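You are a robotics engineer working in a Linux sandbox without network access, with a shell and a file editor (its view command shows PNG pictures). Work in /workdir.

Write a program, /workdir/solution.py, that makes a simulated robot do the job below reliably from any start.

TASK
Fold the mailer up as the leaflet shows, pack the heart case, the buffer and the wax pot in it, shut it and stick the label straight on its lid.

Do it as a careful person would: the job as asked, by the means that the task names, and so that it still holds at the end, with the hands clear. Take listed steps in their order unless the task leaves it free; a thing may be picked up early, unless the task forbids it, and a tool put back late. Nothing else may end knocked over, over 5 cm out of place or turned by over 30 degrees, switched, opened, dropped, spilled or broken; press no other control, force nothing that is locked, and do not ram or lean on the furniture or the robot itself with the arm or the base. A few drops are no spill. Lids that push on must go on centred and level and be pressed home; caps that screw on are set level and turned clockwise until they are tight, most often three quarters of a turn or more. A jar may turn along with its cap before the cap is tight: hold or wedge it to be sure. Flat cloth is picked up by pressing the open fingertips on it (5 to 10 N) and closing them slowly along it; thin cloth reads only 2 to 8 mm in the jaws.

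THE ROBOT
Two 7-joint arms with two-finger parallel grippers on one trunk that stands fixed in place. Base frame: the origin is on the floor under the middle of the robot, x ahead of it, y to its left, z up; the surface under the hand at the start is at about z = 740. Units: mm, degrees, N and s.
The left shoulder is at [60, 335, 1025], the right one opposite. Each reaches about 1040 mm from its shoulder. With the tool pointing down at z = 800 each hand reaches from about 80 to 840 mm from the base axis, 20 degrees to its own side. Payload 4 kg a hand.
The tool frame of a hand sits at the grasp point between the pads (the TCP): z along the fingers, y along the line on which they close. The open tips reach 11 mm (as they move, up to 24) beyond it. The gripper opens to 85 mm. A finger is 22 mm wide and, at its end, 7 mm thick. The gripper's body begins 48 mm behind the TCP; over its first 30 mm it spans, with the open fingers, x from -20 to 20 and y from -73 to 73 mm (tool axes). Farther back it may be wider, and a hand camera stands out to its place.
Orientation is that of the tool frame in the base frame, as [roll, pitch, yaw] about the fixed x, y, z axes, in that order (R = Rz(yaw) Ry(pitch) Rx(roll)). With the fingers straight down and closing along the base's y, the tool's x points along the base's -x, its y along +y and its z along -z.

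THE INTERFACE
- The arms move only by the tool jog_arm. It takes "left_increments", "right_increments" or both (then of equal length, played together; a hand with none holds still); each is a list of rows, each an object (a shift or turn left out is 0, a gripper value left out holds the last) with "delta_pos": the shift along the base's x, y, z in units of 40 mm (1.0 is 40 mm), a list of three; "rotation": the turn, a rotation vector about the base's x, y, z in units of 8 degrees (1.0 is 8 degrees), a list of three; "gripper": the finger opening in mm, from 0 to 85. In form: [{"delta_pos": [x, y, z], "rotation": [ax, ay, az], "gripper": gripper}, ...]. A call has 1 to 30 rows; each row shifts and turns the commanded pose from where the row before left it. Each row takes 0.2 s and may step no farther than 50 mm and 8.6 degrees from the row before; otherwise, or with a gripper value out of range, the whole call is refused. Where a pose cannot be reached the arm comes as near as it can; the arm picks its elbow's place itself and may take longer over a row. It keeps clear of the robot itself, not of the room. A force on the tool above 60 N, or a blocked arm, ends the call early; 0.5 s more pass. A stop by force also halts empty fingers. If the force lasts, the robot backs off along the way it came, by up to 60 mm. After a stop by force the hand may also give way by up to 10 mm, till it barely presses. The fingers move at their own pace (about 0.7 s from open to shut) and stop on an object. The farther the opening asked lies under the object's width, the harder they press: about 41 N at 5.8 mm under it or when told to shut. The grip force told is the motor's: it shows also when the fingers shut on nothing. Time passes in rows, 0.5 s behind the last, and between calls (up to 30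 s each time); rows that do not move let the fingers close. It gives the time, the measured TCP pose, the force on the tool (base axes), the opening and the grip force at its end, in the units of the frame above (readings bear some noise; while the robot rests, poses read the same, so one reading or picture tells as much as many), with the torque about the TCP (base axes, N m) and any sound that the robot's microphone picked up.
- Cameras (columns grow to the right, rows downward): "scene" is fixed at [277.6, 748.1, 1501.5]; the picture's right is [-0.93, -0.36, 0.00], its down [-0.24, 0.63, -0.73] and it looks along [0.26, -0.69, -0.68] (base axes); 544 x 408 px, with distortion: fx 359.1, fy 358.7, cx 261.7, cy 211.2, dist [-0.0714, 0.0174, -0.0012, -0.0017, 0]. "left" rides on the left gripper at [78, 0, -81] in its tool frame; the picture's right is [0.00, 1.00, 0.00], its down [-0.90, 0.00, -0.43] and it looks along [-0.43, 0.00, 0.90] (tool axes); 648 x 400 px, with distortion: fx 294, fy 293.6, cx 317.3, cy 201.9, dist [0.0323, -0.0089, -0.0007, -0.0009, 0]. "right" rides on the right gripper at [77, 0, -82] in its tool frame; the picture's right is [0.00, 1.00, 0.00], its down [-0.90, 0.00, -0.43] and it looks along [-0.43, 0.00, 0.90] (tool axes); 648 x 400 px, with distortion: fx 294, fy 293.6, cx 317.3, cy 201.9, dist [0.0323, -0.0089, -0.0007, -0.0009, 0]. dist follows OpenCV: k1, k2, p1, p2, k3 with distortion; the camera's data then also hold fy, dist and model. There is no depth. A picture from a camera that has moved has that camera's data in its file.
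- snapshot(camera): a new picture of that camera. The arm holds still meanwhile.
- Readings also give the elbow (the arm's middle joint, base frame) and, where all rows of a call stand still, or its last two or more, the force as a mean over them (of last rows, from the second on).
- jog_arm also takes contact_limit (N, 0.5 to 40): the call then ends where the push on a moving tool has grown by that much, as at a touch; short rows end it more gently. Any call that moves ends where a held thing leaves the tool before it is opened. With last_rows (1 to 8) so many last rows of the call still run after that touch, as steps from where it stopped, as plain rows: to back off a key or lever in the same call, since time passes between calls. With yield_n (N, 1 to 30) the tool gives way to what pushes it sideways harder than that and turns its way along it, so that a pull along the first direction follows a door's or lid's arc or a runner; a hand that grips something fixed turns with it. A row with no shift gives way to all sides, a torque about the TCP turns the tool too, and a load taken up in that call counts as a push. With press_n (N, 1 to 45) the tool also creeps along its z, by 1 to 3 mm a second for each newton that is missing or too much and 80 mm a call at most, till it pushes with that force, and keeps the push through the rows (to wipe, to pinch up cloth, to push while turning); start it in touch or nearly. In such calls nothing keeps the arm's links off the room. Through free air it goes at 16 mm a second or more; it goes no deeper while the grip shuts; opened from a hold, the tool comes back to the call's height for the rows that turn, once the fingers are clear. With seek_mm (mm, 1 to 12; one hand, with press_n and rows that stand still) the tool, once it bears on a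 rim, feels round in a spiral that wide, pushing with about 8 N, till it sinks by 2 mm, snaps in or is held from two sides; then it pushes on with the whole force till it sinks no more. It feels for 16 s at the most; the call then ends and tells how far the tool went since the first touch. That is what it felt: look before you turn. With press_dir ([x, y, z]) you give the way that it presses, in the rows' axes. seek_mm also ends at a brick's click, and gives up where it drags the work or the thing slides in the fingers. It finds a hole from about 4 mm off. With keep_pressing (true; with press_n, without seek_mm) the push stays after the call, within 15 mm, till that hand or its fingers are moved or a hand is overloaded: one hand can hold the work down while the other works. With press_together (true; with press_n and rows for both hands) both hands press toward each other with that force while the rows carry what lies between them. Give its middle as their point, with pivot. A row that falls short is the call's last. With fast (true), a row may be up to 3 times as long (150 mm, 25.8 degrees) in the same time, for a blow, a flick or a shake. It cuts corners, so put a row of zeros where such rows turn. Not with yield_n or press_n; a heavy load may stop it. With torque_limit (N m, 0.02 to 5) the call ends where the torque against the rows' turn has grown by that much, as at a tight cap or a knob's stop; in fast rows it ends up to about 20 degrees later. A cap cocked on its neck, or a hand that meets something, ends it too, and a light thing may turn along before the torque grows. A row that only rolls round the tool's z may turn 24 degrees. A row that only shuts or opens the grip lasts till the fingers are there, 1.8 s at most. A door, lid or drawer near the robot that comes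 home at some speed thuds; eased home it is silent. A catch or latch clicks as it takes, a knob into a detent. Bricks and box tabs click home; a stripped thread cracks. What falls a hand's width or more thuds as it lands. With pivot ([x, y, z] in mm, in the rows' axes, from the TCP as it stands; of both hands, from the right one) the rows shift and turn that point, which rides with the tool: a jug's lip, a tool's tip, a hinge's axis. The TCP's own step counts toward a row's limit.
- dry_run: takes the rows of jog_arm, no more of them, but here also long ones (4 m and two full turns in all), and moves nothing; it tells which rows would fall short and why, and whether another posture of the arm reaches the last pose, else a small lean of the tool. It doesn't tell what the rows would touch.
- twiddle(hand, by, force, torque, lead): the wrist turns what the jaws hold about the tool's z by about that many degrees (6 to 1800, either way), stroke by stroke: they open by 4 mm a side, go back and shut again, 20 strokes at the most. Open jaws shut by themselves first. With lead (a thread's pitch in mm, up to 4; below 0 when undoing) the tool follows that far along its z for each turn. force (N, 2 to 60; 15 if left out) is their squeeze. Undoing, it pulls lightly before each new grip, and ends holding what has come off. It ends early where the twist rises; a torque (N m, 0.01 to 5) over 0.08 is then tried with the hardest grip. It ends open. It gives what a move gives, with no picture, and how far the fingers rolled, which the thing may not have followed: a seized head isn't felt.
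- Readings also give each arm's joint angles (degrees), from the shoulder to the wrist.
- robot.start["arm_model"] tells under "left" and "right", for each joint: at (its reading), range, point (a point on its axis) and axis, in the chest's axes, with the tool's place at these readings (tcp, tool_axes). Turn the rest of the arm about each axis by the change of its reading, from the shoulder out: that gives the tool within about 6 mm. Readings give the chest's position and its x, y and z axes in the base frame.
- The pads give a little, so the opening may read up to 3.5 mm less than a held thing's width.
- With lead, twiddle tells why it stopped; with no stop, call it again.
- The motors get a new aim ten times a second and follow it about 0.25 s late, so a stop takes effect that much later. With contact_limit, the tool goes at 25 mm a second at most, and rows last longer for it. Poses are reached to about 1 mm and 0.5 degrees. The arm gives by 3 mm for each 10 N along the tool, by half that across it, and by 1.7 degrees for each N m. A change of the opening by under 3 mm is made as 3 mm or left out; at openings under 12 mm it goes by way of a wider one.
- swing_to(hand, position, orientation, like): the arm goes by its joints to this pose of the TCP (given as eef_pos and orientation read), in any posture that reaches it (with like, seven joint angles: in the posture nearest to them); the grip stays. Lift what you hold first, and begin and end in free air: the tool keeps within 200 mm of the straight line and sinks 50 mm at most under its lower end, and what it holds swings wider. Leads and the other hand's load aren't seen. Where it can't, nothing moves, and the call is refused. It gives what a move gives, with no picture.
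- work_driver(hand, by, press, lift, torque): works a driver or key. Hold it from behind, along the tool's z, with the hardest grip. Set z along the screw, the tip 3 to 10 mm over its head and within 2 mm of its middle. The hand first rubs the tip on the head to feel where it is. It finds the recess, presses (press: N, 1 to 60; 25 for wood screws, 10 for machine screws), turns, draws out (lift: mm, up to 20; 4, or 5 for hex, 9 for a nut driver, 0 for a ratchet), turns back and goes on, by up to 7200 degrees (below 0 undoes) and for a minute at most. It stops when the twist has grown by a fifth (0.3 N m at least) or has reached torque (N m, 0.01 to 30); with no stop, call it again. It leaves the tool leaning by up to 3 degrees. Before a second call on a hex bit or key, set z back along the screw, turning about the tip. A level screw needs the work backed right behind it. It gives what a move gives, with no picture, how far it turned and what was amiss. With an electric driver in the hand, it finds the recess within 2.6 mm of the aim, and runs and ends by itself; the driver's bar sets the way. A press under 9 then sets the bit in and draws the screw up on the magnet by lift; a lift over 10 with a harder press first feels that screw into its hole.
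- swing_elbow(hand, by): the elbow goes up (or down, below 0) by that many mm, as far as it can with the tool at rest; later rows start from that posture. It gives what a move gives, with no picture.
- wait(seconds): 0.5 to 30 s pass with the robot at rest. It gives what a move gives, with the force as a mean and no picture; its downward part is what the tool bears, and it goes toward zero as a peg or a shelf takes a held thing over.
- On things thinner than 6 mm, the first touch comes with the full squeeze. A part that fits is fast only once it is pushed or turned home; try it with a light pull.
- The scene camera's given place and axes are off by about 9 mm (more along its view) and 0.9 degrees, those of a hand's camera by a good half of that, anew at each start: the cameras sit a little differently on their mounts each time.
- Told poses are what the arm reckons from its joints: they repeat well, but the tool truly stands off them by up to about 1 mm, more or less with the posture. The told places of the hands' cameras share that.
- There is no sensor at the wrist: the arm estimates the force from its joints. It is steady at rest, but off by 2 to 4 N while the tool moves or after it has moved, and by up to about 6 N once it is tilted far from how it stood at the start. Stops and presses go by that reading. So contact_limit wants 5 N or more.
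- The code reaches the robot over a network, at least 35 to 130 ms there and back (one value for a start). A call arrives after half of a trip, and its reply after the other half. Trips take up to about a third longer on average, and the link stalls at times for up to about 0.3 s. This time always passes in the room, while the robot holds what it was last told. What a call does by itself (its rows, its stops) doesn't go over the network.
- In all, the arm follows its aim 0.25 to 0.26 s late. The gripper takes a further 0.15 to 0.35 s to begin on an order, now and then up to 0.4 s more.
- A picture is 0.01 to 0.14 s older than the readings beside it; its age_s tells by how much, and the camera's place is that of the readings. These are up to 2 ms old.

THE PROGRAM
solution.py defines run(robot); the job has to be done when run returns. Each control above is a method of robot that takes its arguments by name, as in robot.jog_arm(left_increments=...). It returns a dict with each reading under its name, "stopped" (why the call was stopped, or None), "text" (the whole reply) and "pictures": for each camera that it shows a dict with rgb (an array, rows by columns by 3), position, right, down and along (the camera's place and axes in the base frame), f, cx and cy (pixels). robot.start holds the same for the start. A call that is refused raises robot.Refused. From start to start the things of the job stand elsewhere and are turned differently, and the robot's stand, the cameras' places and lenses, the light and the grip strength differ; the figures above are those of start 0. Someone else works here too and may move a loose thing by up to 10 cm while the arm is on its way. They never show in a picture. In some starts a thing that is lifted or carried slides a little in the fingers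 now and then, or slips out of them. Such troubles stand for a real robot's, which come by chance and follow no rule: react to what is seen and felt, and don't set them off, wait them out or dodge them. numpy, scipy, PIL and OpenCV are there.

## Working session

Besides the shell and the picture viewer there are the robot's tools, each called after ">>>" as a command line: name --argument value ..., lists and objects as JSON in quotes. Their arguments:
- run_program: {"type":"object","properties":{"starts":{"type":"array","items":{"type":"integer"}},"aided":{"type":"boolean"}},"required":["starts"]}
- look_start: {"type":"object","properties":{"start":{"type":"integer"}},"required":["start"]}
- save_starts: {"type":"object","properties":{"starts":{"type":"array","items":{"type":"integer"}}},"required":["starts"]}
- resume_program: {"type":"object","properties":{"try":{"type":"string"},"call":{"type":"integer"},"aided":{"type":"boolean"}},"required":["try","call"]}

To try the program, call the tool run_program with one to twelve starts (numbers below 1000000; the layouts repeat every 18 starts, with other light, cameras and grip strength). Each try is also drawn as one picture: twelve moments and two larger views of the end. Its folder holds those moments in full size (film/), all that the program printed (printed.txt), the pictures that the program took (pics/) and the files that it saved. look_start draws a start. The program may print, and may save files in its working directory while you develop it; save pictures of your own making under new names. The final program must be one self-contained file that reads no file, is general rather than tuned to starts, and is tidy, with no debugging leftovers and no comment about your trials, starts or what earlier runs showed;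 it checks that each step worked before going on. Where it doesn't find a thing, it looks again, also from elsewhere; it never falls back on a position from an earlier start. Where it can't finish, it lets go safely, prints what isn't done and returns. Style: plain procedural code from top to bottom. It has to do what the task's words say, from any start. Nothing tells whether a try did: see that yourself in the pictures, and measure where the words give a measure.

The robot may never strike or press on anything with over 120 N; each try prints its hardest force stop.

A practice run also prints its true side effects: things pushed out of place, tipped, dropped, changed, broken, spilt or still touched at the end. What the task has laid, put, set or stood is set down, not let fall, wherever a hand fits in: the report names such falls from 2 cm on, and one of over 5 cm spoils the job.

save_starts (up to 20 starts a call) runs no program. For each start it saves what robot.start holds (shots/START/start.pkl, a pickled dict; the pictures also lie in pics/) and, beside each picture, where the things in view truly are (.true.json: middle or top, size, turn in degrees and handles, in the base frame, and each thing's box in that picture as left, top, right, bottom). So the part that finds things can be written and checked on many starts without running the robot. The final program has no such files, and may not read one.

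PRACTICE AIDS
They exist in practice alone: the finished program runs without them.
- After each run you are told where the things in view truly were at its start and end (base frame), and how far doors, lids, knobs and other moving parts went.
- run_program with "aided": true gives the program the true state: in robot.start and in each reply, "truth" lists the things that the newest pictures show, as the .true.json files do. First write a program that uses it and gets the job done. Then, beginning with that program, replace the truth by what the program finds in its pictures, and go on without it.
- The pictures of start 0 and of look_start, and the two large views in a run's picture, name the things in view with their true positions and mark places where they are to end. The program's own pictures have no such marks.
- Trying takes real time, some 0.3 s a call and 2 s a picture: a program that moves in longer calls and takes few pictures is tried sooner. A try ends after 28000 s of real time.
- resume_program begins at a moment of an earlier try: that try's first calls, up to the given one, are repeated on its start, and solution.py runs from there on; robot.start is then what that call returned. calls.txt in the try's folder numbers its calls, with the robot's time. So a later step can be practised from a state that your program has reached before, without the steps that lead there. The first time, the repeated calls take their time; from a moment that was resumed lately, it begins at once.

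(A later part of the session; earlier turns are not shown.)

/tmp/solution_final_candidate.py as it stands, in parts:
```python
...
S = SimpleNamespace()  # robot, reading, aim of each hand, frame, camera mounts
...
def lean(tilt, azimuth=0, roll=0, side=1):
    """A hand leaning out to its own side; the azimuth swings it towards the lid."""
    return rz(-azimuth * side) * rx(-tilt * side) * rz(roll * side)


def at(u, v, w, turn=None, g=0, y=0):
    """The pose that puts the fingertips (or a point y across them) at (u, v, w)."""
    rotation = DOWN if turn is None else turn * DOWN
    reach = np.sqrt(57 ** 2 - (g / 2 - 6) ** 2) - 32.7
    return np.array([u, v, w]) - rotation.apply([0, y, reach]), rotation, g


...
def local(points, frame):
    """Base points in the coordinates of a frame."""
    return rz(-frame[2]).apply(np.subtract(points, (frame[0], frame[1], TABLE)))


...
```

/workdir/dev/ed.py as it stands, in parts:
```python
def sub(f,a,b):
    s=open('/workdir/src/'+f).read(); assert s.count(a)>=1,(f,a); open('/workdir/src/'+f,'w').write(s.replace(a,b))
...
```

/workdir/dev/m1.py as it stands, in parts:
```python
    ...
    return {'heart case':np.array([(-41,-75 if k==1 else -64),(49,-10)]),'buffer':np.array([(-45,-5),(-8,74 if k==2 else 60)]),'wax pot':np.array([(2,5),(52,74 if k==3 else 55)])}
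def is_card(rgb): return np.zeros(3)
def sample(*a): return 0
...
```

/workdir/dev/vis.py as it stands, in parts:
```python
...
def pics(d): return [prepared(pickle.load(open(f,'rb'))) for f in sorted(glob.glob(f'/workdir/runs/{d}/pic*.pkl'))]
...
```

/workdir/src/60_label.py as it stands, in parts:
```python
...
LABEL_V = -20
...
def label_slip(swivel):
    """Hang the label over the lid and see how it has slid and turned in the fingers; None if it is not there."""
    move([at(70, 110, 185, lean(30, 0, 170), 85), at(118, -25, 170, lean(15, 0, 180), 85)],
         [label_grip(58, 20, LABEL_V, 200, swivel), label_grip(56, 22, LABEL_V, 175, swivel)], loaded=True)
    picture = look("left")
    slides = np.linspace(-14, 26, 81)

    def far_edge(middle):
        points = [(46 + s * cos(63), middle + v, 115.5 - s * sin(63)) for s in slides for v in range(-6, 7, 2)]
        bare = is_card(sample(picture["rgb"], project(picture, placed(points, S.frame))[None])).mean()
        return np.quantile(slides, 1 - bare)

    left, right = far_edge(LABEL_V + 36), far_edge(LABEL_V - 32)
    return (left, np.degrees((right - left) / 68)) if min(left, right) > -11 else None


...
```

View /tmp/a.png

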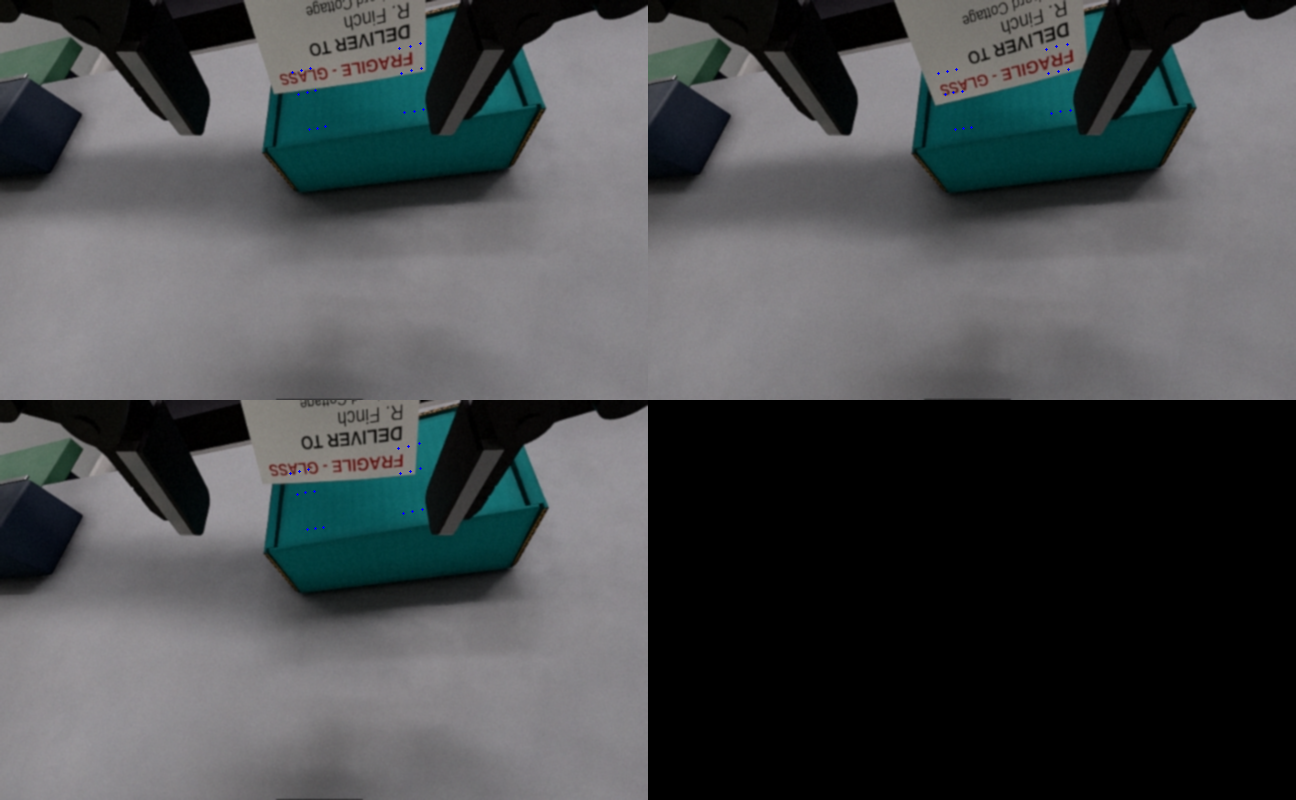

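```bash
cd /workdir && python - <<'E'
exec(open('dev/ed.py').read())
sub('60_label.py','at(118, -25, 170, lean(15, 0, 180), 85)','at(116, -12, 170, lean(10, 0, 180), 85)')
sub('60_label.py','left, right = far_edge(LABEL_V + 36), far_edge(LABEL_V - 32)','left, right = far_edge(LABEL_V + 34), far_edge(LABEL_V - 34)')
E
cat > /tmp/k3.py <<'E'
exec(open('/workdir/dev/vis.py').read())
def move(*a,**k): pass
for r in sys.argv[1:]:
  for p in pics(r):
    if p['who'] not in('label_slip','rest'): continue
    S.mount=p['mount']; S.frame=p['frame']; t=[t for t in p['truth'] if t['name']=='label'][0]
    look=lambda h:p
    print(r,np.round(local(t['centre'],p['frame'])),round(t['yaw']-p['frame'][2]),t['tilt'],np.round(label_slip(0),1))
E
python /tmp/k3.py 100_start122; grep -n "label_sl" dev/*.py src/*.py; sed -i 's/^def is_card(rgb): return np.zeros(3)/def is_card(rgb): return np.array([0,0,1.]) if sys._getframe(1).f_code.co_name=="far_edge" else np.zeros(3)/' dev/m1.py; time python dev/m1.py "range(18)"
```

```text
100_start122 [ 27. -22. 158.] -96 63 [ 1.6 -2.6]
100_start122 [ 27. -19. 154.] -93 63 [2.5 2.8]
100_start122 [ 24. -25. 161.] -98 63 [ 0.6 -6.1]
dev/t2.py:8:for _n in 'raise_front_wall draw_aside fold_walls fold_side_wall change_sides pack pick_up shut_lid crease_tuck_flap tuck_in stick_label label_slip'.split(): marked(_n)
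dev/t2.py:23:for _n in 'packed best_fit fit_card find choose_place choose_swivel label_slip'.split(): told(_n)
src/60_label.py:40:def label_slip(swivel):
src/60_label.py:92:        slip = label_slip(swivel)
0 [517,-25,-16]>[517,-9,4] sw0 flipr@peel_label:32 t412 
    5: steady_box:123 g-7/20; draw_off_wall:136 g4/36; draw_off_wall:137 g-0/31; steady_box:123 g6/16; draw_off_wall:137 g7/26
1 [547,-30,-9]>[502,56,0] h[464,273]>[512,381] b[754,204]>[730,276] sw0 flipr@fold_ears:115 t435 
    5: steady_box:123 g-7/20; draw_off_wall:136 g4/36; draw_off_wall:137 g-0/31; steady_box:123 g6/16; draw_off_wall:137 g7/26
2 [528,-87,-35]>[483,17,-4] w[576,238]>[696,238] sw-15 flipr@fold_ears:115 t422 
    6: steady_box:123 g-7/20; draw_off_wall:136 g4/36; draw_off_wall:137 g-0/31; steady_box:123 g6/16; draw_off_wall:137 g7/26; label_slip:42 g21/15
3 [551,-88,-8]>[506,-22,0] h[825,155]>[729,407] sw0 flipr@peel_label:32 t422 
    5: steady_box:123 g-7/20; draw_off_wall:136 g4/36; draw_off_wall:137 g-0/31; steady_box:123 g6/16; draw_off_wall:137 g7/26
4 [432,4,-2]>[432,4,0] b[780,267]>[732,267] sw-10 flipl@carry:57 flipr@fold_ears:115 t420 
    5: steady_box:123 g-7/20; draw_off_wall:136 g4/36; draw_off_wall:137 g-0/31; steady_box:123 g6/16; draw_off_wall:137 g7/26
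5 [488,28,22]>[443,30,0] sw0 flipl@crease_front_wall:29 flipr@fold_ears:115 t413 
    5: steady_box:123 g-7/20; draw_off_wall:136 g4/36; draw_off_wall:137 g-0/31; steady_box:123 g6/16; draw_off_wall:137 g7/26
6 [562,-5,-8]>[517,30,4] w[479,242]>[479,326] sw0 flipr@peel_label:32 t417 
    5: steady_box:123 g-7/20; draw_off_wall:136 g4/36; draw_off_wall:137 g-0/31; steady_box:123 g6/16; draw_off_wall:137 g7/26
7 [548,-105,19]>[503,-35,4] w[762,273]>[738,309] b[800,144]>[716,204] sw0 flipl@fold_ears:115 t430 
    5: steady_box:123 g-7/20; draw_off_wall:136 g4/36; draw_off_wall:137 g-0/31; steady_box:123 g6/16; draw_off_wall:137 g7/26
8 [560,-95,10]>[515,-9,4] sw0 t410 
    5: steady_box:123 g-7/20; draw_off_wall:136 g4/36; draw_off_wall:137 g-0/31; steady_box:123 g6/16; draw_off_wall:137 g7/26
9 [501,-23,-11]>[456,4,-4] sw-10 flipr@fold_ears:115 t409 
    5: steady_box:123 g-7/20; draw_off_wall:136 g4/36; draw_off_wall:137 g-0/31; steady_box:123 g6/16; draw_off_wall:137 g7/26
10 [537,-95,-8]>[492,-48,4] b[710,83]>[710,179] sw0 t423 
    5: steady_box:123 g-7/20; draw_off_wall:136 g4/36; draw_off_wall:137 g-0/31; steady_box:123 g6/16; draw_off_wall:137 g7/26
11 [575,139,4]>[530,121,8] b[457,309]>[457,429] sw0 t422 
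    5: steady_box:123 g-7/20; draw_off_wall:136 g4/36; draw_off_wall:137 g-0/31; steady_box:123 g6/16; draw_off_wall:137 g7/26
12 [462,100,-25]>[432,108,0] sw25 flipl@carry:57 flipr@fold_ears:113 t415 
    5: steady_box:123 g-7/20; draw_off_wall:136 g4/36; draw_off_wall:137 g-0/31; steady_box:123 g6/16; draw_off_wall:137 g7/26
13 [501,104,-13]>[456,108,-4] h[423,348]>[423,444] sw15 flipr@fold_ears:113 t418 
    5: steady_box:123 g-7/20; draw_off_wall:136 g4/36; draw_off_wall:137 g-0/31; steady_box:123 g6/16; draw_off_wall:137 g7/26
14 [467,4,-34]>[437,108,4] h[407,350]>[383,422] w[527,344]>[623,344] b[324,171]>[492,423] sw35 flipl@carry:57 flipr@fold_ears:115 t439 
    5: steady_box:123 g-7/20; draw_off_wall:136 g4/36; draw_off_wall:137 g-0/31; steady_box:123 g6/16; draw_off_wall:137 g7/26
15 [562,-40,1]>[517,-22,0] w[674,163]>[722,175] sw0 flipr@peel_label:32 t421 
    5: steady_box:123 g-7/20; draw_off_wall:136 g4/36; draw_off_wall:137 g-0/31; steady_box:123 g6/16; draw_off_wall:137 g7/26
16 [539,-30,17]>[524,17,4] b[605,214]>[725,250] sw0 flipr@peel_label:32 t420 
    5: steady_box:123 g-7/20; draw_off_wall:136 g4/36; draw_off_wall:137 g-0/31; steady_box:123 g6/16; draw_off_wall:137 g7/26
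17 [481,145,-20]>[451,147,4] w[467,424]>[479,448] sw0 flipl@carry:57 flipr@fold_ears:115 t422 
    5: steady_box:123 g-7/20; draw_off_wall:136 g4/36; draw_off_wall:137 g-0/31; steady_box:123 g6/16; draw_off_wall:137 g7/26
real	1m8.480s
user	2m6.175s
sys	0m0.233s
```

```bash
cd /workdir && python - <<'E'
exec(open('dev/ed.py').read())
sub('60_label.py','np.degrees((right - left) / 68))','np.degrees((right - left) / 68) + 2)')
E
python dev/build.py dev/t2.py; cat dev/sm.py
```

```text
# sm.py run... : odd events of a try
import sys,re,glob,collections
for pat in sys.argv[1:]:
  for d in sorted(glob.glob(f'/workdir/runs/{pat}*')):
    L=open(d+'/log.txt').read().split('\n'); out=[]; who=''; n=0; cnt=collections.Counter(); fmax=(0,''); gap=(99,'')
    for l in L:
        m=re.match(r'#(\d+) t\d+ (\w+):',l)
        if m:
            n,who=int(m[1]),m[2]; cnt[who]+=1
            for f in re.findall(r'F\[(-?\d+),(-?\d+),(-?\d+)\]',l):
                f=sum(int(x)**2 for x in f)**.5
                if who not in('latch_side_wall','steady_box','crease_front_wall','crease_tuck_flap','tuck_in') and f>fmax[0]: fmax=(round(f),f'{who}#{n}')
            g=re.search(r'gap(-?\d+)/',l)
            if g and int(g[1])<gap[0]: gap=(int(g[1]),f'{who}#{n}')
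        elif l.startswith('   !!'):
            t=re.sub(r' ?(left|right) joints allow[^]]*\] ?\|?','',l[6:]).replace('; the commanded pose is now the measured one','').replace('the held thing left the tool','LEFT').replace('stopped in row ','r').replace('heard: ','').replace(' hand','').strip()
            if t and t!='click, click': out.append(f'{who}#{n}:{t[:70]}')
        elif l.startswith('   fit'):
            m=re.search(r'\] (\d\.\d+)',l)
        elif l.startswith('   find') and 'None' in l.split('(')[0]: out.append(f'#{n}:nofind {l.split()[1]}')
        elif l.startswith('   packed'): last=l.strip()
    usual=dict(raise_front_wall=5,take_front_wall=2,take_back_wall=5,double_side_wall=26,latch_side_wall=6,pick_up=9,carry=12,stow=6,draw_aside=0,draw_off_wall=0,go_to_lookout=2,press_lid_home=3,peel_label=5,let_go=0,packed=1)
    print(d.split('/')[-1],'calls',n,'F',*fmax,'gap',*gap,{k:cnt[k] for k in usual if cnt[k]!=usual[k]}); print('    ','; '.join(out))
```

>>> run_program --starts '[126,128,130,133,137,138,140,141,158]' --aided true

```text
start 126: the program ran to its end; ended at 443 s after 223 calls; force stops 0; side effects: none; picture: runs/101_start126/film.png
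truly, at the start (base frame, mm): mailer middle [517.0, -25.0, 741.0], turned -106.0 degrees; heart case middle [440.0, 416.0, 748.0], turned 170.0 degrees; mailer inside top [520.0, -26.0, 743.0], turned -106.0 degrees; buffer middle [646.0, 325.0, 748.0], turned 115.0 degrees; wax pot middle [730.0, 192.0, 748.0], turned 25.0 degrees; label middle [691.0, -386.0, 815.0], turned -65.0 degrees; mailer left inner wall middle [578.0, 183.0, 741.0], turned to 0.0 degrees (shut 90.0, open 0.0); mailer left wall top middle [567.0, 145.0, 741.0], turned to 0.0 degrees (shut 90.0, open 0.0); mailer left front ear middle [460.0, 119.0, 741.0], turned to -0.0 degrees (shut 90.0, open 0.0); mailer left outer wall middle [555.0, 106.0, 741.0], turned to -0.0 degrees (shut 90.0, open 0.0); mailer right outer wall middle [478.0, -155.0, 741.0], turned to -0.0 degrees (shut 90.0, open 0.0); mailer right front ear middle [391.0, -114.0, 741.0], turned to -0.0 degrees (shut 90.0, open 0.0); mailer right wall top middle [467.0, -194.0, 741.0], turned to 0.0 degrees (shut 90.0, open 0.0); mailer right inner wall middle [455.0, -233.0, 741.0], turned to 0.0 degrees (shut 90.0, open 0.0); mailer front wall middle [424.0, 2.0, 741.0], turned to -0.0 degrees (shut 90.0, open 0.0); mailer right back ear middle [573.0, -168.0, 741.0], turned to 0.0 degrees (shut 90.0, open 0.0)
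truly, at the end (base frame, mm): label middle [512.0, -27.0, 816.0], turned -86.0 degrees; mailer lid middle [513.0, -7.0, 814.0], turned to 91.5 degrees (shut 90.0, open 0.0); mailer left wall top middle [506.0, 88.0, 816.0], turned to 91.4 degrees (shut 90.0, open 0.0); mailer right wall top middle [520.0, -102.0, 816.0], turned to 93.0 degrees (shut 90.0, open 0.0); mailer right lid wing middle [521.0, -89.0, 787.0], turned to 99.8 degrees (shut 90.0, open 0.0); mailer front wall middle [453.0, -12.0, 779.0], turned to 89.4 degrees (shut 90.0, open 0.0); mailer tuck flap middle [456.0, -11.0, 778.0], turned to 88.2 degrees (shut 90.0, open 0.0); mailer left lid wing middle [509.0, 75.0, 787.0], turned to 99.8 degrees (shut 90.0, open 0.0); mailer right front ear middle [487.0, -105.0, 778.0], turned to 89.5 degrees (shut 90.0, open 0.0); mailer left outer wall middle [505.0, 91.0, 779.0], turned to 89.6 degrees (shut 90.0, open 0.0); mailer right inner wall middle [519.0, -98.0, 779.0], turned to 86.4 degrees (shut 90.0, open 0.0); mailer left inner wall middle [506.0, 84.0, 779.0], turned to 88.0 degrees (shut 90.0, open 0.0); mailer right outer wall middle [520.0, -106.0, 779.0], turned to 89.7 degrees (shut 90.0, open 0.0); mailer back wall middle [571.0, -3.0, 779.0], turned to 90.8 degrees (shut 90.0, open 0.0); label feeder middle [725.0, -370.0, 777.0], turned -65.0 degrees
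truly, parts that move: mailer left inner wall turns from 90 (shut) to 0 (open) degrees: 0 at the start, 0 to 109.1 on the way, 88 at the end; mailer left wall top turns from 90 (shut) to 0 (open) degrees: 0 at the start, 0 to 98.6 on the way, 91.4 at the end; mailer left front ear turns from 90 (shut) to 0 (open) degrees: -0 at the start, -35.5 to 157.2 on the way, 89.5 at the end; mailer left outer wall turns from 90 (shut) to 0 (open) degrees: -0 at the start, -0 to 90.3 on the way, 89.6 at the end; mailer right outer wall turns from 90 (shut) to 0 (open) degrees: -0 at the start, -0 to 90.4 on the way, 89.7 at the end; mailer right front ear turns from 90 (shut) to 0 (open) degrees: -0 at the start, -35.5 to 155.2 on the way, 89.5 at the end; mailer right wall top turns from 90 (shut) to 0 (open) degrees: 0 at the start, -0.2 to 94.1 on the way, 93 at the end; mailer right inner wall turns from 90 (shut) to 0 (open) degrees: 0 at the start, 0 to 111.2 on the way, 86.4 at the end
The mailer is folded, packed, shut and labelled.

start 128: the program ran to its end; ended at 450 s after 226 calls; force stops 0; side effects: none; picture: runs/101_start128/film.png
truly, at the start (base frame, mm): mailer middle [528.0, -87.0, 742.0], turned -125.0 degrees; heart case middle [661.0, 343.0, 748.0], turned -104.0 degrees; mailer inside top [532.0, -89.0, 743.0], turned -125.0 degrees; buffer middle [494.0, 338.0, 748.0], turned 61.0 degrees; wax pot middle [576.0, 239.0, 748.0], turned -113.0 degrees; label middle [596.0, -393.0, 815.0], turned -104.0 degrees; mailer right front ear middle [381.0, -133.0, 742.0], turned to -0.0 degrees (shut 90.0, open 0.0); mailer right outer wall middle [451.0, -199.0, 742.0], turned to -0.0 degrees (shut 90.0, open 0.0); mailer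 front wall middle [449.0, -32.0, 742.0], turned to -0.0 degrees (shut 90.0, open 0.0); mailer right wall top middle [427.0, -232.0, 741.0], turned to 0.0 degrees (shut 90.0, open 0.0); mailer right inner wall middle [405.0, -266.0, 741.0], turned to 0.0 degrees (shut 90.0, open 0.0); mailer right back ear middle [537.0, -241.0, 742.0], turned to -0.0 degrees (shut 90.0, open 0.0); mailer left front ear middle [519.0, 67.0, 741.0], turned to 0.0 degrees (shut 90.0, open 0.0); mailer back wall middle [608.0, -142.0, 742.0], turned to 0.0 degrees (shut 90.0, open 0.0); mailer left inner wall middle [652.0, 91.0, 742.0], turned to 0.0 degrees (shut 90.0, open 0.0); mailer left wall top middle [629.0, 58.0, 742.0], turned to 0.0 degrees (shut 90.0, open 0.0)
truly, at the end (base frame, mm): mailer middle [480.0, 19.0, 741.0], turned -95.0 degrees; label middle [477.0, -2.0, 816.0], turned -95.0 degrees; mailer right wall top middle [472.0, -76.0, 816.0], turned to 93.3 degrees (shut 90.0, open 0.0); mailer lid middle [480.0, 19.0, 814.0], turned to 91.5 degrees (shut 90.0, open 0.0); mailer left wall top middle [488.0, 114.0, 816.0], turned to 93.7 degrees (shut 90.0, open 0.0); mailer right lid wing middle [475.0, -63.0, 787.0], turned to 99.8 degrees (shut 90.0, open 0.0); mailer right inner wall middle [472.0, -72.0, 779.0], turned to 86.2 degrees (shut 90.0, open 0.0); mailer right front ear middle [439.0, -73.0, 778.0], turned to 89.5 degrees (shut 90.0, open 0.0); mailer front wall middle [421.0, 24.0, 779.0], turned to 89.4 degrees (shut 90.0, open 0.0); mailer right outer wall middle [472.0, -79.0, 779.0], turned to 89.7 degrees (shut 90.0, open 0.0); mailer tuck flap middle [424.0, 23.0, 778.0], turned to 88.2 degrees (shut 90.0, open 0.0); mailer left outer wall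 middle [488.0, 117.0, 779.0], turned to 89.7 degrees (shut 90.0, open 0.0); mailer left inner wall middle [487.0, 110.0, 779.0], turned to 85.7 degrees (shut 90.0, open 0.0); mailer left back ear middle [519.0, 111.0, 777.0], turned to 89.5 degrees (shut 90.0, open 0.0); mailer back wall middle [538.0, 14.0, 779.0], turned to 90.8 degrees (shut 90.0, open 0.0)
truly, parts that move: mailer right front ear turns from 90 (shut) to 0 (open) degrees: -0 at the start, -37.1 to 158.1 on the way, 89.5 at the end; mailer right outer wall turns from 90 (shut) to 0 (open) degrees: -0 at the start, -0 to 90.4 on the way, 89.7 at the end; mailer front wall turns from 90 (shut) to 0 (open) degrees: -0 at the start, -0 to 149.3 on the way, 89.4 at the end; mailer right wall top turns from 90 (shut) to 0 (open) degrees: 0 at the start, -0.2 to 94.4 on the way, 93.3 at the end; mailer right inner wall turns from 90 (shut) to 0 (open) degrees: 0 at the start, 0 to 111.8 on the way, 86.2 at the end; mailer right back ear turns from 90 (shut) to 0 (open) degrees: -0 at the start, -1.1 to 157.8 on the way, 89.5 at the end; mailer left front ear turns from 90 (shut) to 0 (open) degrees: 0 at the start, -37.1 to 158.4 on the way, 89.5 at the end; mailer back wall turns from 90 (shut) to 0 (open) degrees: 0 at the start, 0 to 90.9 on the way, 90.8 at the end
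The mailer is folded, packed, shut and labelled.

start 130: the program ran to its end; ended at 442 s after 226 calls; force stops 0; side effects: none; picture: runs/101_start130/film.png
truly, at the start (base frame, mm): mailer middle [432.0, 4.0, 741.0], turned -92.0 degrees; heart case middle [497.0, 365.0, 748.0], turned 126.0 degrees; mailer inside top [436.0, 4.0, 743.0], turned -92.0 degrees; buffer middle [780.0, 266.0, 748.0], turned 25.0 degrees; wax pot middle [618.0, 236.0, 748.0], turned 114.0 degrees; label middle [661.0, -322.0, 815.0], turned -90.0 degrees; mailer right outer wall middle [426.0, -132.0, 741.0], turned to -0.0 degrees (shut 90.0, open 0.0); mailer left inner wall middle [441.0, 221.0, 741.0], turned to 0.0 degrees (shut 90.0, open 0.0); mailer left wall top middle [439.0, 181.0, 741.0], turned to 0.0 degrees (shut 90.0, open 0.0); mailer right back ear middle [522.0, -121.0, 741.0], turned to 0.0 degrees (shut 90.0, open 0.0); mailer right wall top middle [424.0, -173.0, 741.0], turned to 0.0 degrees (shut 90.0, open 0.0); mailer left outer wall middle [438.0, 140.0, 741.0], turned to -0.0 degrees (shut 90.0, open 0.0); mailer left front ear middle [342.0, 130.0, 741.0], turned to -0.0 degrees (shut 90.0, open 0.0); mailer right front ear middle [332.0, -113.0, 741.0], turned to -0.0 degrees (shut 90.0, open 0.0); mailer back wall middle [528.0, 0.0, 741.0], turned to -0.0 degrees (shut 90.0, open 0.0); mailer right inner wall middle [422.0, -213.0, 741.0], turned to 0.0 degrees (shut 90.0, open 0.0)
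truly, at the end (base frame, mm): mailer middle [427.0, 5.0, 741.0], turned -90.0 degrees; label middle [426.0, -17.0, 816.0], turned -91.0 degrees; mailer lid middle [428.0, 5.0, 814.0], turned to 91.5 degrees (shut 90.0, open 0.0); mailer left wall top middle [428.0, 100.0, 816.0], turned to 92.7 degrees (shut 90.0, open 0.0); mailer right wall top middle [426.0, -90.0, 816.0], turned to 91.9 degrees (shut 90.0, open 0.0); mailer right lid wing middle [429.0, -77.0, 787.0], turned to 99.8 degrees (shut 90.0, open 0.0); mailer left outer wall middle [428.0, 104.0, 779.0], turned to 89.7 degrees (shut 90.0, open 0.0); mailer right inner wall middle [426.0, -86.0, 779.0], turned to 87.5 degrees (shut 90.0, open 0.0); mailer front wall middle [368.0, 6.0, 779.0], turned to 89.4 degrees (shut 90.0, open 0.0); mailer tuck flap middle [371.0, 6.0, 778.0], turned to 88.2 degrees (shut 90.0, open 0.0); mailer left inner wall middle [428.0, 97.0, 779.0], turned to 86.8 degrees (shut 90.0, open 0.0); mailer right front ear middle [394.0, -90.0, 778.0], turned to 89.5 degrees (shut 90.0, open 0.0); mailer right outer wall middle [426.0, -93.0, 779.0], turned to 89.6 degrees (shut 90.0, open 0.0); mailer back wall middle [486.0, 5.0, 779.0], turned to 90.8 degrees (shut 90.0, open 0.0); label feeder middle [698.0, -322.0, 777.0], turned -90.0 degrees
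truly, parts that move: mailer right outer wall turns from 90 (shut) to 0 (open) degrees: -0 at the start, -0 to 90.4 on the way, 89.6 at the end; mailer left inner wall turns from 90 (shut) to 0 (open) degrees: 0 at the start, 0 to 101.9 on the way, 86.8 at the end; mailer left wall top turns from 90 (shut) to 0 (open) degrees: 0 at the start, 0 to 99.4 on the way, 92.7 at the end; mailer right back ear turns from 90 (shut) to 0 (open) degrees: 0 at the start, -0.8 to 156.4 on the way, 89.5 at the end; mailer right wall top turns from 90 (shut) to 0 (open) degrees: 0 at the start, -0.1 to 95.8 on the way, 91.9 at the end; mailer left outer wall turns from 90 (shut) to 0 (open) degrees: -0 at the start, -0 to 90.3 on the way, 89.7 at the end; mailer left front ear turns from 90 (shut) to 0 (open) degrees: -0 at the start, -47.1 to 157 on the way, 89.5 at the end; mailer right front ear turns from 90 (shut) to 0 (open) degrees: -0 at the start, -47.1 to 154.2 on the way, 89.5 at the end
The mailer is folded, packed, shut and labelled.

start 133: the program ran to its end; ended at 486 s after 236 calls; force stops 0; side effects: none; picture: runs/101_start133/film.png
truly, at the start (base frame, mm): mailer middle [548.0, -105.0, 741.0], turned -71.0 degrees; heart case middle [576.0, 352.0, 748.0], turned -28.0 degrees; mailer inside top [552.0, -104.0, 743.0], turned -71.0 degrees; buffer middle [800.0, 145.0, 748.0], turned -54.0 degrees; wax pot middle [762.0, 273.0, 748.0], turned -68.0 degrees; label middle [677.0, -445.0, 815.0], turned -103.0 degrees; mailer right front ear middle [496.0, -251.0, 741.0], turned to -0.0 degrees (shut 90.0, open 0.0); mailer front wall middle [457.0, -136.0, 741.0], turned to -0.0 degrees (shut 90.0, open 0.0); mailer right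 outer wall middle [591.0, -234.0, 741.0], turned to -0.0 degrees (shut 90.0, open 0.0); mailer right wall top middle [604.0, -273.0, 741.0], turned to 0.0 degrees (shut 90.0, open 0.0); mailer right inner wall middle [617.0, -311.0, 741.0], turned to 0.0 degrees (shut 90.0, open 0.0); mailer right back ear middle [677.0, -190.0, 741.0], turned to 0.0 degrees (shut 90.0, open 0.0); mailer left inner wall middle [479.0, 101.0, 741.0], turned to 0.0 degrees (shut 90.0, open 0.0); mailer back wall middle [639.0, -74.0, 741.0], turned to -0.0 degrees (shut 90.0, open 0.0); mailer left front ear middle [419.0, -20.0, 741.0], turned to -0.0 degrees (shut 90.0, open 0.0); mailer left wall top middle [491.0, 62.0, 741.0], turned to 0.0 degrees (shut 90.0, open 0.0)
truly, at the end (base frame, mm): mailer middle [499.0, -21.0, 741.0], turned -86.0 degrees; label middle [500.0, -42.0, 816.0], turned -86.0 degrees; mailer lid middle [500.0, -21.0, 814.0], turned to 91.5 degrees (shut 90.0, open 0.0); mailer left wall top middle [492.0, 74.0, 816.0], turned to 92.9 degrees (shut 90.0, open 0.0); mailer right wall top middle [506.0, -116.0, 816.0], turned to 91.7 degrees (shut 90.0, open 0.0); mailer right lid wing middle [507.0, -103.0, 787.0], turned to 99.9 degrees (shut 90.0, open 0.0); mailer left lid wing middle [495.0, 61.0, 787.0], turned to 99.9 degrees (shut 90.0, open 0.0); mailer front wall middle [440.0, -25.0, 779.0], turned to 89.4 degrees (shut 90.0, open 0.0); mailer left outer wall middle [492.0, 77.0, 779.0], turned to 89.7 degrees (shut 90.0, open 0.0); mailer tuck flap middle [443.0, -25.0, 778.0], turned to 88.2 degrees (shut 90.0, open 0.0); mailer right front ear middle [473.0, -118.0, 778.0], turned to 89.5 degrees (shut 90.0, open 0.0); mailer right inner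 wall middle [506.0, -112.0, 779.0], turned to 87.7 degrees (shut 90.0, open 0.0); mailer left inner wall middle [493.0, 70.0, 779.0], turned to 86.6 degrees (shut 90.0, open 0.0); mailer right outer wall middle [506.0, -120.0, 779.0], turned to 89.6 degrees (shut 90.0, open 0.0); mailer left front ear middle [460.0, 71.0, 778.0], turned to 89.5 degrees (shut 90.0, open 0.0); mailer back wall middle [557.0, -17.0, 779.0], turned to 90.8 degrees (shut 90.0, open 0.0)
truly, parts that move: mailer right front ear turns from 90 (shut) to 0 (open) degrees: -0 at the start, -43.9 to 156.8 on the way, 89.5 at the end; mailer front wall turns from 90 (shut) to 0 (open) degrees: -0 at the start, -0 to 151 on the way, 89.4 at the end; mailer right outer wall turns from 90 (shut) to 0 (open) degrees: -0 at the start, -0 to 90.4 on the way, 89.6 at the end; mailer right wall top turns from 90 (shut) to 0 (open) degrees: 0 at the start, -0.2 to 95.7 on the way, 91.7 at the end; mailer right inner wall turns from 90 (shut) to 0 (open) degrees: 0 at the start, 0 to 111.1 on the way, 87.7 at the end; mailer right back ear turns from 90 (shut) to 0 (open) degrees: 0 at the start, -1.1 to 158.3 on the way, 89.5 at the end; mailer left inner wall turns from 90 (shut) to 0 (open) degrees: 0 at the start, 0 to 110.7 on the way, 86.6 at the end; mailer back wall turns from 90 (shut) to 0 (open) degrees: -0 at the start, -0 to 90.9 on the way, 90.8 at the end
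The mailer is folded, packed, shut and labelled.

start 137: the program ran to its end; ended at 467 s after 235 calls; force stops 0; side effects: none; picture: runs/101_start137/film.png
truly, at the start (base frame, mm): mailer middle [575.0, 140.0, 741.0], turned -86.0 degrees; heart case middle [709.0, 449.0, 748.0], turned -174.0 degrees; mailer inside top [579.0, 140.0, 743.0], turned -86.0 degrees; buffer middle [457.0, 309.0, 748.0], turned -162.0 degrees; wax pot middle [548.0, 467.0, 748.0], turned 55.0 degrees; label middle [782.0, -227.0, 815.0], turned -116.0 degrees; mailer left inner wall middle [559.0, 356.0, 741.0], turned to 0.0 degrees (shut 90.0, open 0.0); mailer left wall top middle [562.0, 316.0, 741.0], turned to 0.0 degrees (shut 90.0, open 0.0); mailer right front ear middle [489.0, 12.0, 741.0], turned to -0.0 degrees (shut 90.0, open 0.0); mailer right inner wall middle [591.0, -77.0, 741.0], turned to 0.0 degrees (shut 90.0, open 0.0); mailer right wall top middle [588.0, -37.0, 741.0], turned to 0.0 degrees (shut 90.0, open 0.0); mailer right outer wall middle [585.0, 4.0, 741.0], turned to -0.0 degrees (shut 90.0, open 0.0); mailer left outer wall middle [565.0, 275.0, 741.0], turned to -0.0 degrees (shut 90.0, open 0.0); brass hook middle [727.0, 715.0, 774.0], turned -90.0 degrees; brass upright middle [745.0, 770.0, 847.0], turned -90.0 degrees; oak cross bar middle [665.0, 750.0, 748.0], turned -90.0 degrees
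truly, at the end (base frame, mm): mailer middle [525.0, 123.0, 741.0], turned -82.0 degrees; label middle [526.0, 100.0, 816.0], turned -83.0 degrees; mailer right wall top middle [538.0, 29.0, 816.0], turned to 91.8 degrees (shut 90.0, open 0.0); mailer left wall top middle [512.0, 218.0, 816.0], turned to 92.2 degrees (shut 90.0, open 0.0); mailer lid middle [526.0, 124.0, 814.0], turned to 91.5 degrees (shut 90.0, open 0.0); mailer right lid wing middle [538.0, 42.0, 787.0], turned to 99.7 degrees (shut 90.0, open 0.0); mailer right front ear middle [506.0, 25.0, 778.0], turned to 89.5 degrees (shut 90.0, open 0.0); mailer right inner wall middle [538.0, 33.0, 779.0], turned to 87.6 degrees (shut 90.0, open 0.0); mailer front wall middle [466.0, 115.0, 779.0], turned to 89.4 degrees (shut 90.0, open 0.0); mailer tuck flap middle [469.0, 116.0, 778.0], turned to 88.2 degrees (shut 90.0, open 0.0); mailer right outer wall middle [539.0, 26.0, 779.0], turned to 89.6 degrees (shut 90.0, open 0.0); mailer left outer wall middle [511.0, 221.0, 779.0], turned to 89.6 degrees (shut 90.0, open 0.0); mailer left inner wall middle [512.0, 214.0, 779.0], turned to 87.2 degrees (shut 90.0, open 0.0); mailer back wall middle [583.0, 132.0, 779.0], turned to 90.8 degrees (shut 90.0, open 0.0)
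truly, parts that move: mailer left inner wall turns from 90 (shut) to 0 (open) degrees: 0 at the start, 0 to 109.8 on the way, 87.2 at the end; mailer left wall top turns from 90 (shut) to 0 (open) degrees: 0 at the start, 0 to 99.6 on the way, 92.2 at the end; mailer right front ear turns from 90 (shut) to 0 (open) degrees: -0 at the start, -34.7 to 156.3 on the way, 89.5 at the end; mailer right inner wall turns from 90 (shut) to 0 (open) degrees: 0 at the start, 0 to 110.3 on the way, 87.6 at the end; mailer right wall top turns from 90 (shut) to 0 (open) degrees: 0 at the start, -0.1 to 92.8 on the way, 91.8 at the end; mailer right outer wall turns from 90 (shut) to 0 (open) degrees: -0 at the start, -0.1 to 90.4 on the way, 89.6 at the end; mailer left outer wall turns from 90 (shut) to 0 (open) degrees: -0 at the start, -0 to 90.3 on the way, 89.6 at the end; mailer left front ear turns from 90 (shut) to 0 (open) degrees: -0 at the start, -34.7 to 157.2 on the way, 89.5 at the end
The mailer is folded, packed, shut and labelled.

start 138: the program ran to its end; ended at 501 s after 233 calls; force stops 0; side effects: none; picture: runs/101_start138/film.png
truly, at the start (base frame, mm): mailer middle [462.0, 100.0, 741.0], turned -115.0 degrees; heart case middle [490.0, 559.0, 748.0], turned 96.0 degrees; mailer inside top [466.0, 98.0, 743.0], turned -115.0 degrees; buffer middle [626.0, 394.0, 748.0], turned -102.0 degrees; wax pot middle [709.0, 294.0, 748.0], turned -2.0 degrees; label middle [567.0, -284.0, 815.0], turned -74.0 degrees; mailer right back ear middle [497.0, -51.0, 741.0], turned to 0.0 degrees (shut 90.0, open 0.0); mailer right outer wall middle [405.0, -24.0, 741.0], turned to -0.0 degrees (shut 90.0, open 0.0); mailer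 right wall top middle [387.0, -61.0, 741.0], turned to 0.0 degrees (shut 90.0, open 0.0); mailer right inner wall middle [370.0, -97.0, 741.0], turned to 0.0 degrees (shut 90.0, open 0.0); mailer right lid wing middle [587.0, -85.0, 741.0], turned to 0.0 degrees (shut 90.0, open 0.0); mailer back wall middle [550.0, 59.0, 741.0], turned to -0.0 degrees (shut 90.0, open 0.0); mailer right front ear middle [325.0, 30.0, 741.0], turned to -0.0 degrees (shut 90.0, open 0.0); mailer left inner wall middle [554.0, 296.0, 741.0], turned to 0.0 degrees (shut 90.0, open 0.0); mailer lid middle [636.0, 19.0, 741.0], turned to -0.0 degrees (shut 90.0, open 0.0); mailer left front ear middle [427.0, 250.0, 741.0], turned to -0.0 degrees (shut 90.0, open 0.0)
truly, at the end (base frame, mm): mailer middle [429.0, 111.0, 741.0], turned -89.0 degrees; label middle [428.0, 90.0, 816.0], turned -90.0 degrees; mailer right wall top middle [430.0, 15.0, 816.0], turned to 93.4 degrees (shut 90.0, open 0.0); mailer lid middle [429.0, 111.0, 814.0], turned to 91.5 degrees (shut 90.0, open 0.0); mailer left wall top middle [428.0, 206.0, 816.0], turned to 92.5 degrees (shut 90.0, open 0.0); mailer right lid wing middle [432.0, 29.0, 787.0], turned to 100.1 degrees (shut 90.0, open 0.0); mailer right inner wall middle [430.0, 19.0, 779.0], turned to 86.1 degrees (shut 90.0, open 0.0); mailer right front ear middle [397.0, 15.0, 778.0], turned to 89.5 degrees (shut 90.0, open 0.0); mailer right outer wall middle [430.0, 12.0, 779.0], turned to 89.7 degrees (shut 90.0, open 0.0); mailer left outer wall middle [428.0, 209.0, 779.0], turned to 89.7 degrees (shut 90.0, open 0.0); mailer front wall middle [369.0, 110.0, 779.0], turned to 89.4 degrees (shut 90.0, open 0.0); mailer tuck flap middle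 [373.0, 110.0, 778.0], turned to 88.2 degrees (shut 90.0, open 0.0); mailer left inner wall middle [428.0, 202.0, 779.0], turned to 86.9 degrees (shut 90.0, open 0.0); mailer back wall middle [487.0, 111.0, 779.0], turned to 90.8 degrees (shut 90.0, open 0.0); label feeder middle [603.0, -273.0, 777.0], turned -74.0 degrees
truly, parts that move: mailer right back ear turns from 90 (shut) to 0 (open) degrees: 0 at the start, -1.4 to 157.9 on the way, 89.5 at the end; mailer right outer wall turns from 90 (shut) to 0 (open) degrees: -0 at the start, -0 to 90.4 on the way, 89.7 at the end; mailer right wall top turns from 90 (shut) to 0 (open) degrees: 0 at the start, -0.1 to 95.4 on the way, 93.4 at the end; mailer right inner wall turns from 90 (shut) to 0 (open) degrees: 0 at the start, 0 to 107.4 on the way, 86.1 at the end; mailer right lid wing turns from 90 (shut) to 0 (open) degrees: 0 at the start, -0.2 to 172 on the way, 100.1 at the end; mailer back wall turns from 90 (shut) to 0 (open) degrees: -0 at the start, -0 to 91 on the way, 90.8 at the end; mailer right front ear turns from 90 (shut) to 0 (open) degrees: -0 at the start, -41.9 to 155.5 on the way, 89.5 at the end; mailer left inner wall turns from 90 (shut) to 0 (open) degrees: 0 at the start, 0 to 110.7 on the way, 86.9 at the end
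The mailer is folded, packed, shut and labelled.

start 140: the program ran to its end; ended at 491 s after 238 calls; force stops 0; side effects: none; picture: runs/101_start140/film.png
truly, at the start (base frame, mm): mailer middle [467.0, 4.0, 741.0], turned -124.0 degrees; heart case middle [407.0, 350.0, 748.0], turned -125.0 degrees; mailer inside top [470.0, 2.0, 743.0], turned -124.0 degrees; buffer middle [324.0, 171.0, 748.0], turned -177.0 degrees; wax pot middle [527.0, 344.0, 748.0], turned 81.0 degrees; label middle [370.0, -426.0, 815.0], turned -90.0 degrees; mailer right back ear middle [479.0, -150.0, 741.0], turned to 0.0 degrees (shut 90.0, open 0.0); mailer right outer wall middle [392.0, -109.0, 741.0], turned to -0.0 degrees (shut 90.0, open 0.0); mailer right wall top middle [369.0, -143.0, 741.0], turned to 0.0 degrees (shut 90.0, open 0.0); mailer left inner wall middle [587.0, 185.0, 741.0], turned to 0.0 degrees (shut 90.0, open 0.0); mailer right inner wall middle [347.0, -177.0, 741.0], turned to 0.0 degrees (shut 90.0, open 0.0); brass hook middle [577.0, 565.0, 774.0], turned -90.0 degrees; mailer back wall middle [548.0, -49.0, 741.0], turned to -0.0 degrees (shut 90.0, open 0.0); brass upright middle [595.0, 620.0, 847.0], turned -90.0 degrees; mailer left wall top middle [565.0, 151.0, 741.0], turned to 0.0 degrees (shut 90.0, open 0.0); mailer left front ear middle [455.0, 158.0, 741.0], turned to -0.0 degrees (shut 90.0, open 0.0)
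truly, at the end (base frame, mm): mailer middle [447.0, 109.0, 741.0], turned -86.0 degrees; label middle [447.0, 87.0, 816.0], turned -86.0 degrees; mailer right wall top middle [455.0, 14.0, 816.0], turned to 93.9 degrees (shut 90.0, open 0.0); mailer lid middle [448.0, 109.0, 814.0], turned to 91.5 degrees (shut 90.0, open 0.0); mailer left wall top middle [440.0, 204.0, 816.0], turned to 92.8 degrees (shut 90.0, open 0.0); mailer right lid wing middle [456.0, 27.0, 787.0], turned to 99.7 degrees (shut 90.0, open 0.0); mailer right front ear middle [422.0, 11.0, 778.0], turned to 89.5 degrees (shut 90.0, open 0.0); mailer right inner wall middle [454.0, 18.0, 779.0], turned to 85.5 degrees (shut 90.0, open 0.0); mailer right outer wall middle [455.0, 11.0, 779.0], turned to 89.7 degrees (shut 90.0, open 0.0); mailer front wall middle [388.0, 104.0, 779.0], turned to 89.4 degrees (shut 90.0, open 0.0); mailer tuck flap middle [391.0, 104.0, 778.0], turned to 88.2 degrees (shut 90.0, open 0.0); mailer left outer wall middle [440.0, 207.0, 779.0], turned to 89.7 degrees (shut 90.0, open 0.0); mailer left inner wall middle [440.0, 200.0, 779.0], turned to 86.7 degrees (shut 90.0, open 0.0); mailer back wall middle [506.0, 113.0, 779.0], turned to 90.8 degrees (shut 90.0, open 0.0); oak cross bar middle [515.0, 600.0, 748.0], turned -90.0 degrees; brass upright middle [593.0, 624.0, 847.0], turned -90.0 degrees
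truly, parts that move: mailer right back ear turns from 90 (shut) to 0 (open) degrees: 0 at the start, -0.8 to 160.1 on the way, 89.5 at the end; mailer right outer wall turns from 90 (shut) to 0 (open) degrees: -0 at the start, -0 to 90.4 on the way, 89.7 at the end; mailer right wall top turns from 90 (shut) to 0 (open) degrees: 0 at the start, -0.1 to 95.6 on the way, 93.9 at the end; mailer left inner wall turns from 90 (shut) to 0 (open) degrees: 0 at the start, 0 to 106.9 on the way, 86.7 at the end; mailer right inner wall turns from 90 (shut) to 0 (open) degrees: 0 at the start, 0 to 110.6 on the way, 85.5 at the end; mailer back wall turns from 90 (shut) to 0 (open) degrees: -0 at the start, -0 to 91 on the way, 90.8 at the end; mailer left wall top turns from 90 (shut) to 0 (open) degrees: 0 at the start, 0 to 99.2 on the way, 92.8 at the end; mailer left front ear turns from 90 (shut) to 0 (open) degrees: -0 at the start, -42.1 to 155.3 on the way, 89.5 at the end
The mailer is folded, packed, shut and labelled.

start 141: the program ran to its end; ended at 446 s after 227 calls; force stops 0; side effects: none; picture: runs/101_start141/film.png
truly, at the start (base frame, mm): mailer middle [562.0, -40.0, 741.0], turned -89.0 degrees; heart case middle [664.0, 262.0, 748.0], turned 109.0 degrees; mailer inside top [566.0, -40.0, 743.0], turned -89.0 degrees; buffer middle [498.0, 335.0, 748.0], turned 53.0 degrees; wax pot middle [674.0, 163.0, 748.0], turned 108.0 degrees; label middle [736.0, -353.0, 815.0], turned -81.0 degrees; mailer right front ear middle [468.0, -163.0, 741.0], turned to -0.0 degrees (shut 90.0, open 0.0); mailer right outer wall middle [564.0, -176.0, 741.0], turned to -0.0 degrees (shut 90.0, open 0.0); mailer right wall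 top middle [564.0, -217.0, 741.0], turned to 0.0 degrees (shut 90.0, open 0.0); mailer right inner wall middle [565.0, -257.0, 741.0], turned to 0.0 degrees (shut 90.0, open 0.0); mailer right back ear middle [659.0, -160.0, 741.0], turned to -0.0 degrees (shut 90.0, open 0.0); mailer front wall middle [465.0, -42.0, 741.0], turned to 0.0 degrees (shut 90.0, open 0.0); mailer left front ear middle [465.0, 80.0, 742.0], turned to -0.0 degrees (shut 90.0, open 0.0); mailer back wall middle [658.0, -39.0, 741.0], turned to 0.0 degrees (shut 90.0, open 0.0); mailer left inner wall middle [558.0, 177.0, 742.0], turned to 0.0 degrees (shut 90.0, open 0.0); mailer left wall top middle [559.0, 137.0, 741.0], turned to 0.0 degrees (shut 90.0, open 0.0)
truly, at the end (base frame, mm): mailer middle [518.0, -19.0, 741.0], turned -90.0 degrees; label middle [517.0, -41.0, 816.0], turned -90.0 degrees; mailer lid middle [518.0, -19.0, 814.0], turned to 91.5 degrees (shut 90.0, open 0.0); mailer right wall top middle [518.0, -115.0, 816.0], turned to 91.7 degrees (shut 90.0, open 0.0); mailer left wall top middle [518.0, 76.0, 816.0], turned to 91.4 degrees (shut 90.0, open 0.0); mailer right lid wing middle [520.0, -102.0, 787.0], turned to 99.8 degrees (shut 90.0, open 0.0); mailer front wall middle [458.0, -19.0, 779.0], turned to 89.4 degrees (shut 90.0, open 0.0); mailer tuck flap middle [461.0, -19.0, 778.0], turned to 88.1 degrees (shut 90.0, open 0.0); mailer left lid wing middle [520.0, 63.0, 787.0], turned to 99.8 degrees (shut 90.0, open 0.0); mailer right front ear middle [485.0, -115.0, 778.0], turned to 89.5 degrees (shut 90.0, open 0.0); mailer right inner wall middle [518.0, -111.0, 779.0], turned to 87.7 degrees (shut 90.0, open 0.0); mailer left outer wall middle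 [518.0, 79.0, 779.0], turned to 89.6 degrees (shut 90.0, open 0.0); mailer right outer wall middle [518.0, -118.0, 779.0], turned to 89.6 degrees (shut 90.0, open 0.0); mailer left inner wall middle [518.0, 72.0, 779.0], turned to 88.1 degrees (shut 90.0, open 0.0); mailer left back ear middle [550.0, 76.0, 777.0], turned to 89.5 degrees (shut 90.0, open 0.0); mailer back wall middle [576.0, -19.0, 779.0], turned to 90.8 degrees (shut 90.0, open 0.0)
truly, parts that move: mailer right front ear turns from 90 (shut) to 0 (open) degrees: -0 at the start, -43.2 to 156.8 on the way, 89.5 at the end; mailer right outer wall turns from 90 (shut) to 0 (open) degrees: -0 at the start, -0 to 90.4 on the way, 89.6 at the end; mailer right wall top turns from 90 (shut) to 0 (open) degrees: 0 at the start, -0.2 to 96.8 on the way, 91.7 at the end; mailer right inner wall turns from 90 (shut) to 0 (open) degrees: 0 at the start, 0 to 110.2 on the way, 87.7 at the end; mailer right back ear turns from 90 (shut) to 0 (open) degrees: -0 at the start, -1.2 to 154.9 on the way, 89.5 at the end; mailer front wall turns from 90 (shut) to 0 (open) degrees: 0 at the start, 0 to 150.8 on the way, 89.4 at the end; mailer left front ear turns from 90 (shut) to 0 (open) degrees: -0 at the start, -43.2 to 158.3 on the way, 89.5 at the end; mailer back wall turns from 90 (shut) to 0 (open) degrees: 0 at the start, 0 to 91 on the way, 90.8 at the end
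The mailer is folded, packed, shut and labelled.

start 158: the program ran to its end; ended at 487 s after 251 calls; force stops 0; side effects: none; picture: runs/101_start158/film.png
truly, at the start (base frame, mm): mailer middle [467.0, 4.0, 741.0], turned -123.0 degrees; heart case middle [407.0, 350.0, 748.0], turned -125.0 degrees; mailer inside top [470.0, 2.0, 743.0], turned -123.0 degrees; buffer middle [324.0, 171.0, 748.0], turned -177.0 degrees; wax pot middle [527.0, 344.0, 748.0], turned 81.0 degrees; label middle [370.0, -426.0, 815.0], turned -90.0 degrees; mailer right back ear middle [479.0, -150.0, 741.0], turned to 0.0 degrees (shut 90.0, open 0.0); mailer right lid wing middle [563.0, -197.0, 741.0], turned to 0.0 degrees (shut 90.0, open 0.0); mailer left inner wall middle [587.0, 185.0, 741.0], turned to 0.0 degrees (shut 90.0, open 0.0); mailer back wall middle [548.0, -49.0, 741.0], turned to -0.0 degrees (shut 90.0, open 0.0); mailer left wall top middle [565.0, 152.0, 741.0], turned to 0.0 degrees (shut 90.0, open 0.0); mailer lid middle [627.0, -102.0, 741.0], turned to -0.0 degrees (shut 90.0, open 0.0); mailer left front ear middle [455.0, 158.0, 741.0], turned to -0.0 degrees (shut 90.0, open 0.0); mailer right outer wall middle [392.0, -109.0, 741.0], turned to -0.0 degrees (shut 90.0, open 0.0); mailer left outer wall middle [542.0, 118.0, 741.0], turned to -0.0 degrees (shut 90.0, open 0.0); mailer right wall top middle [369.0, -143.0, 741.0], turned to 0.0 degrees (shut 90.0, open 0.0)
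truly, at the end (base frame, mm): mailer middle [444.0, 108.0, 741.0], turned -85.0 degrees; label middle [446.0, 87.0, 816.0], turned -86.0 degrees; mailer right wall top middle [451.0, 13.0, 816.0], turned to 92.8 degrees (shut 90.0, open 0.0); mailer lid middle [444.0, 108.0, 814.0], turned to 91.5 degrees (shut 90.0, open 0.0); mailer left wall top middle [436.0, 203.0, 816.0], turned to 92.9 degrees (shut 90.0, open 0.0); mailer right lid wing middle [452.0, 26.0, 787.0], turned to 99.8 degrees (shut 90.0, open 0.0); mailer right inner wall middle [451.0, 17.0, 779.0], turned to 86.6 degrees (shut 90.0, open 0.0); mailer right front ear middle [419.0, 11.0, 778.0], turned to 89.5 degrees (shut 90.0, open 0.0); mailer right outer wall middle [452.0, 10.0, 779.0], turned to 89.7 degrees (shut 90.0, open 0.0); mailer front wall middle [384.0, 103.0, 779.0], turned to 89.4 degrees (shut 90.0, open 0.0); mailer tuck flap middle [388.0, 104.0, 778.0], turned to 88.2 degrees (shut 90.0, open 0.0); mailer left lid wing middle [439.0, 192.0, 786.0], turned to 96.1 degrees (shut 90.0, open 0.0); mailer left outer wall middle [436.0, 206.0, 779.0], turned to 89.7 degrees (shut 90.0, open 0.0); mailer left inner wall middle [436.0, 199.0, 779.0], turned to 86.6 degrees (shut 90.0, open 0.0); mailer back wall middle [502.0, 113.0, 779.0], turned to 90.8 degrees (shut 90.0, open 0.0); oak cross bar middle [515.0, 600.0, 748.0], turned -90.0 degrees
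truly, parts that move: mailer right back ear turns from 90 (shut) to 0 (open) degrees: 0 at the start, -1.1 to 160 on the way, 89.5 at the end; mailer right lid wing turns from 90 (shut) to 0 (open) degrees: 0 at the start, -2.1 to 172 on the way, 99.8 at the end; mailer left inner wall turns from 90 (shut) to 0 (open) degrees: 0 at the start, 0 to 109.8 on the way, 86.6 at the end; mailer back wall turns from 90 (shut) to 0 (open) degrees: -0 at the start, -0 to 91 on the way, 90.8 at the end; mailer left wall top turns from 90 (shut) to 0 (open) degrees: 0 at the start, 0 to 98.6 on the way, 92.9 at the end; mailer lid turns from 90 (shut) to 0 (open) degrees: -0 at the start, -3.1 to 91.5 on the way, 91.5 at the end; mailer left front ear turns from 90 (shut) to 0 (open) degrees: -0 at the start, -36.4 to 153.7 on the way, 89.5 at the end; mailer right outer wall turns from 90 (shut) to 0 (open) degrees: -0 at the start, -0 to 90.4 on the way, 89.7 at the end
The mailer is folded, packed, shut and labelled.
```

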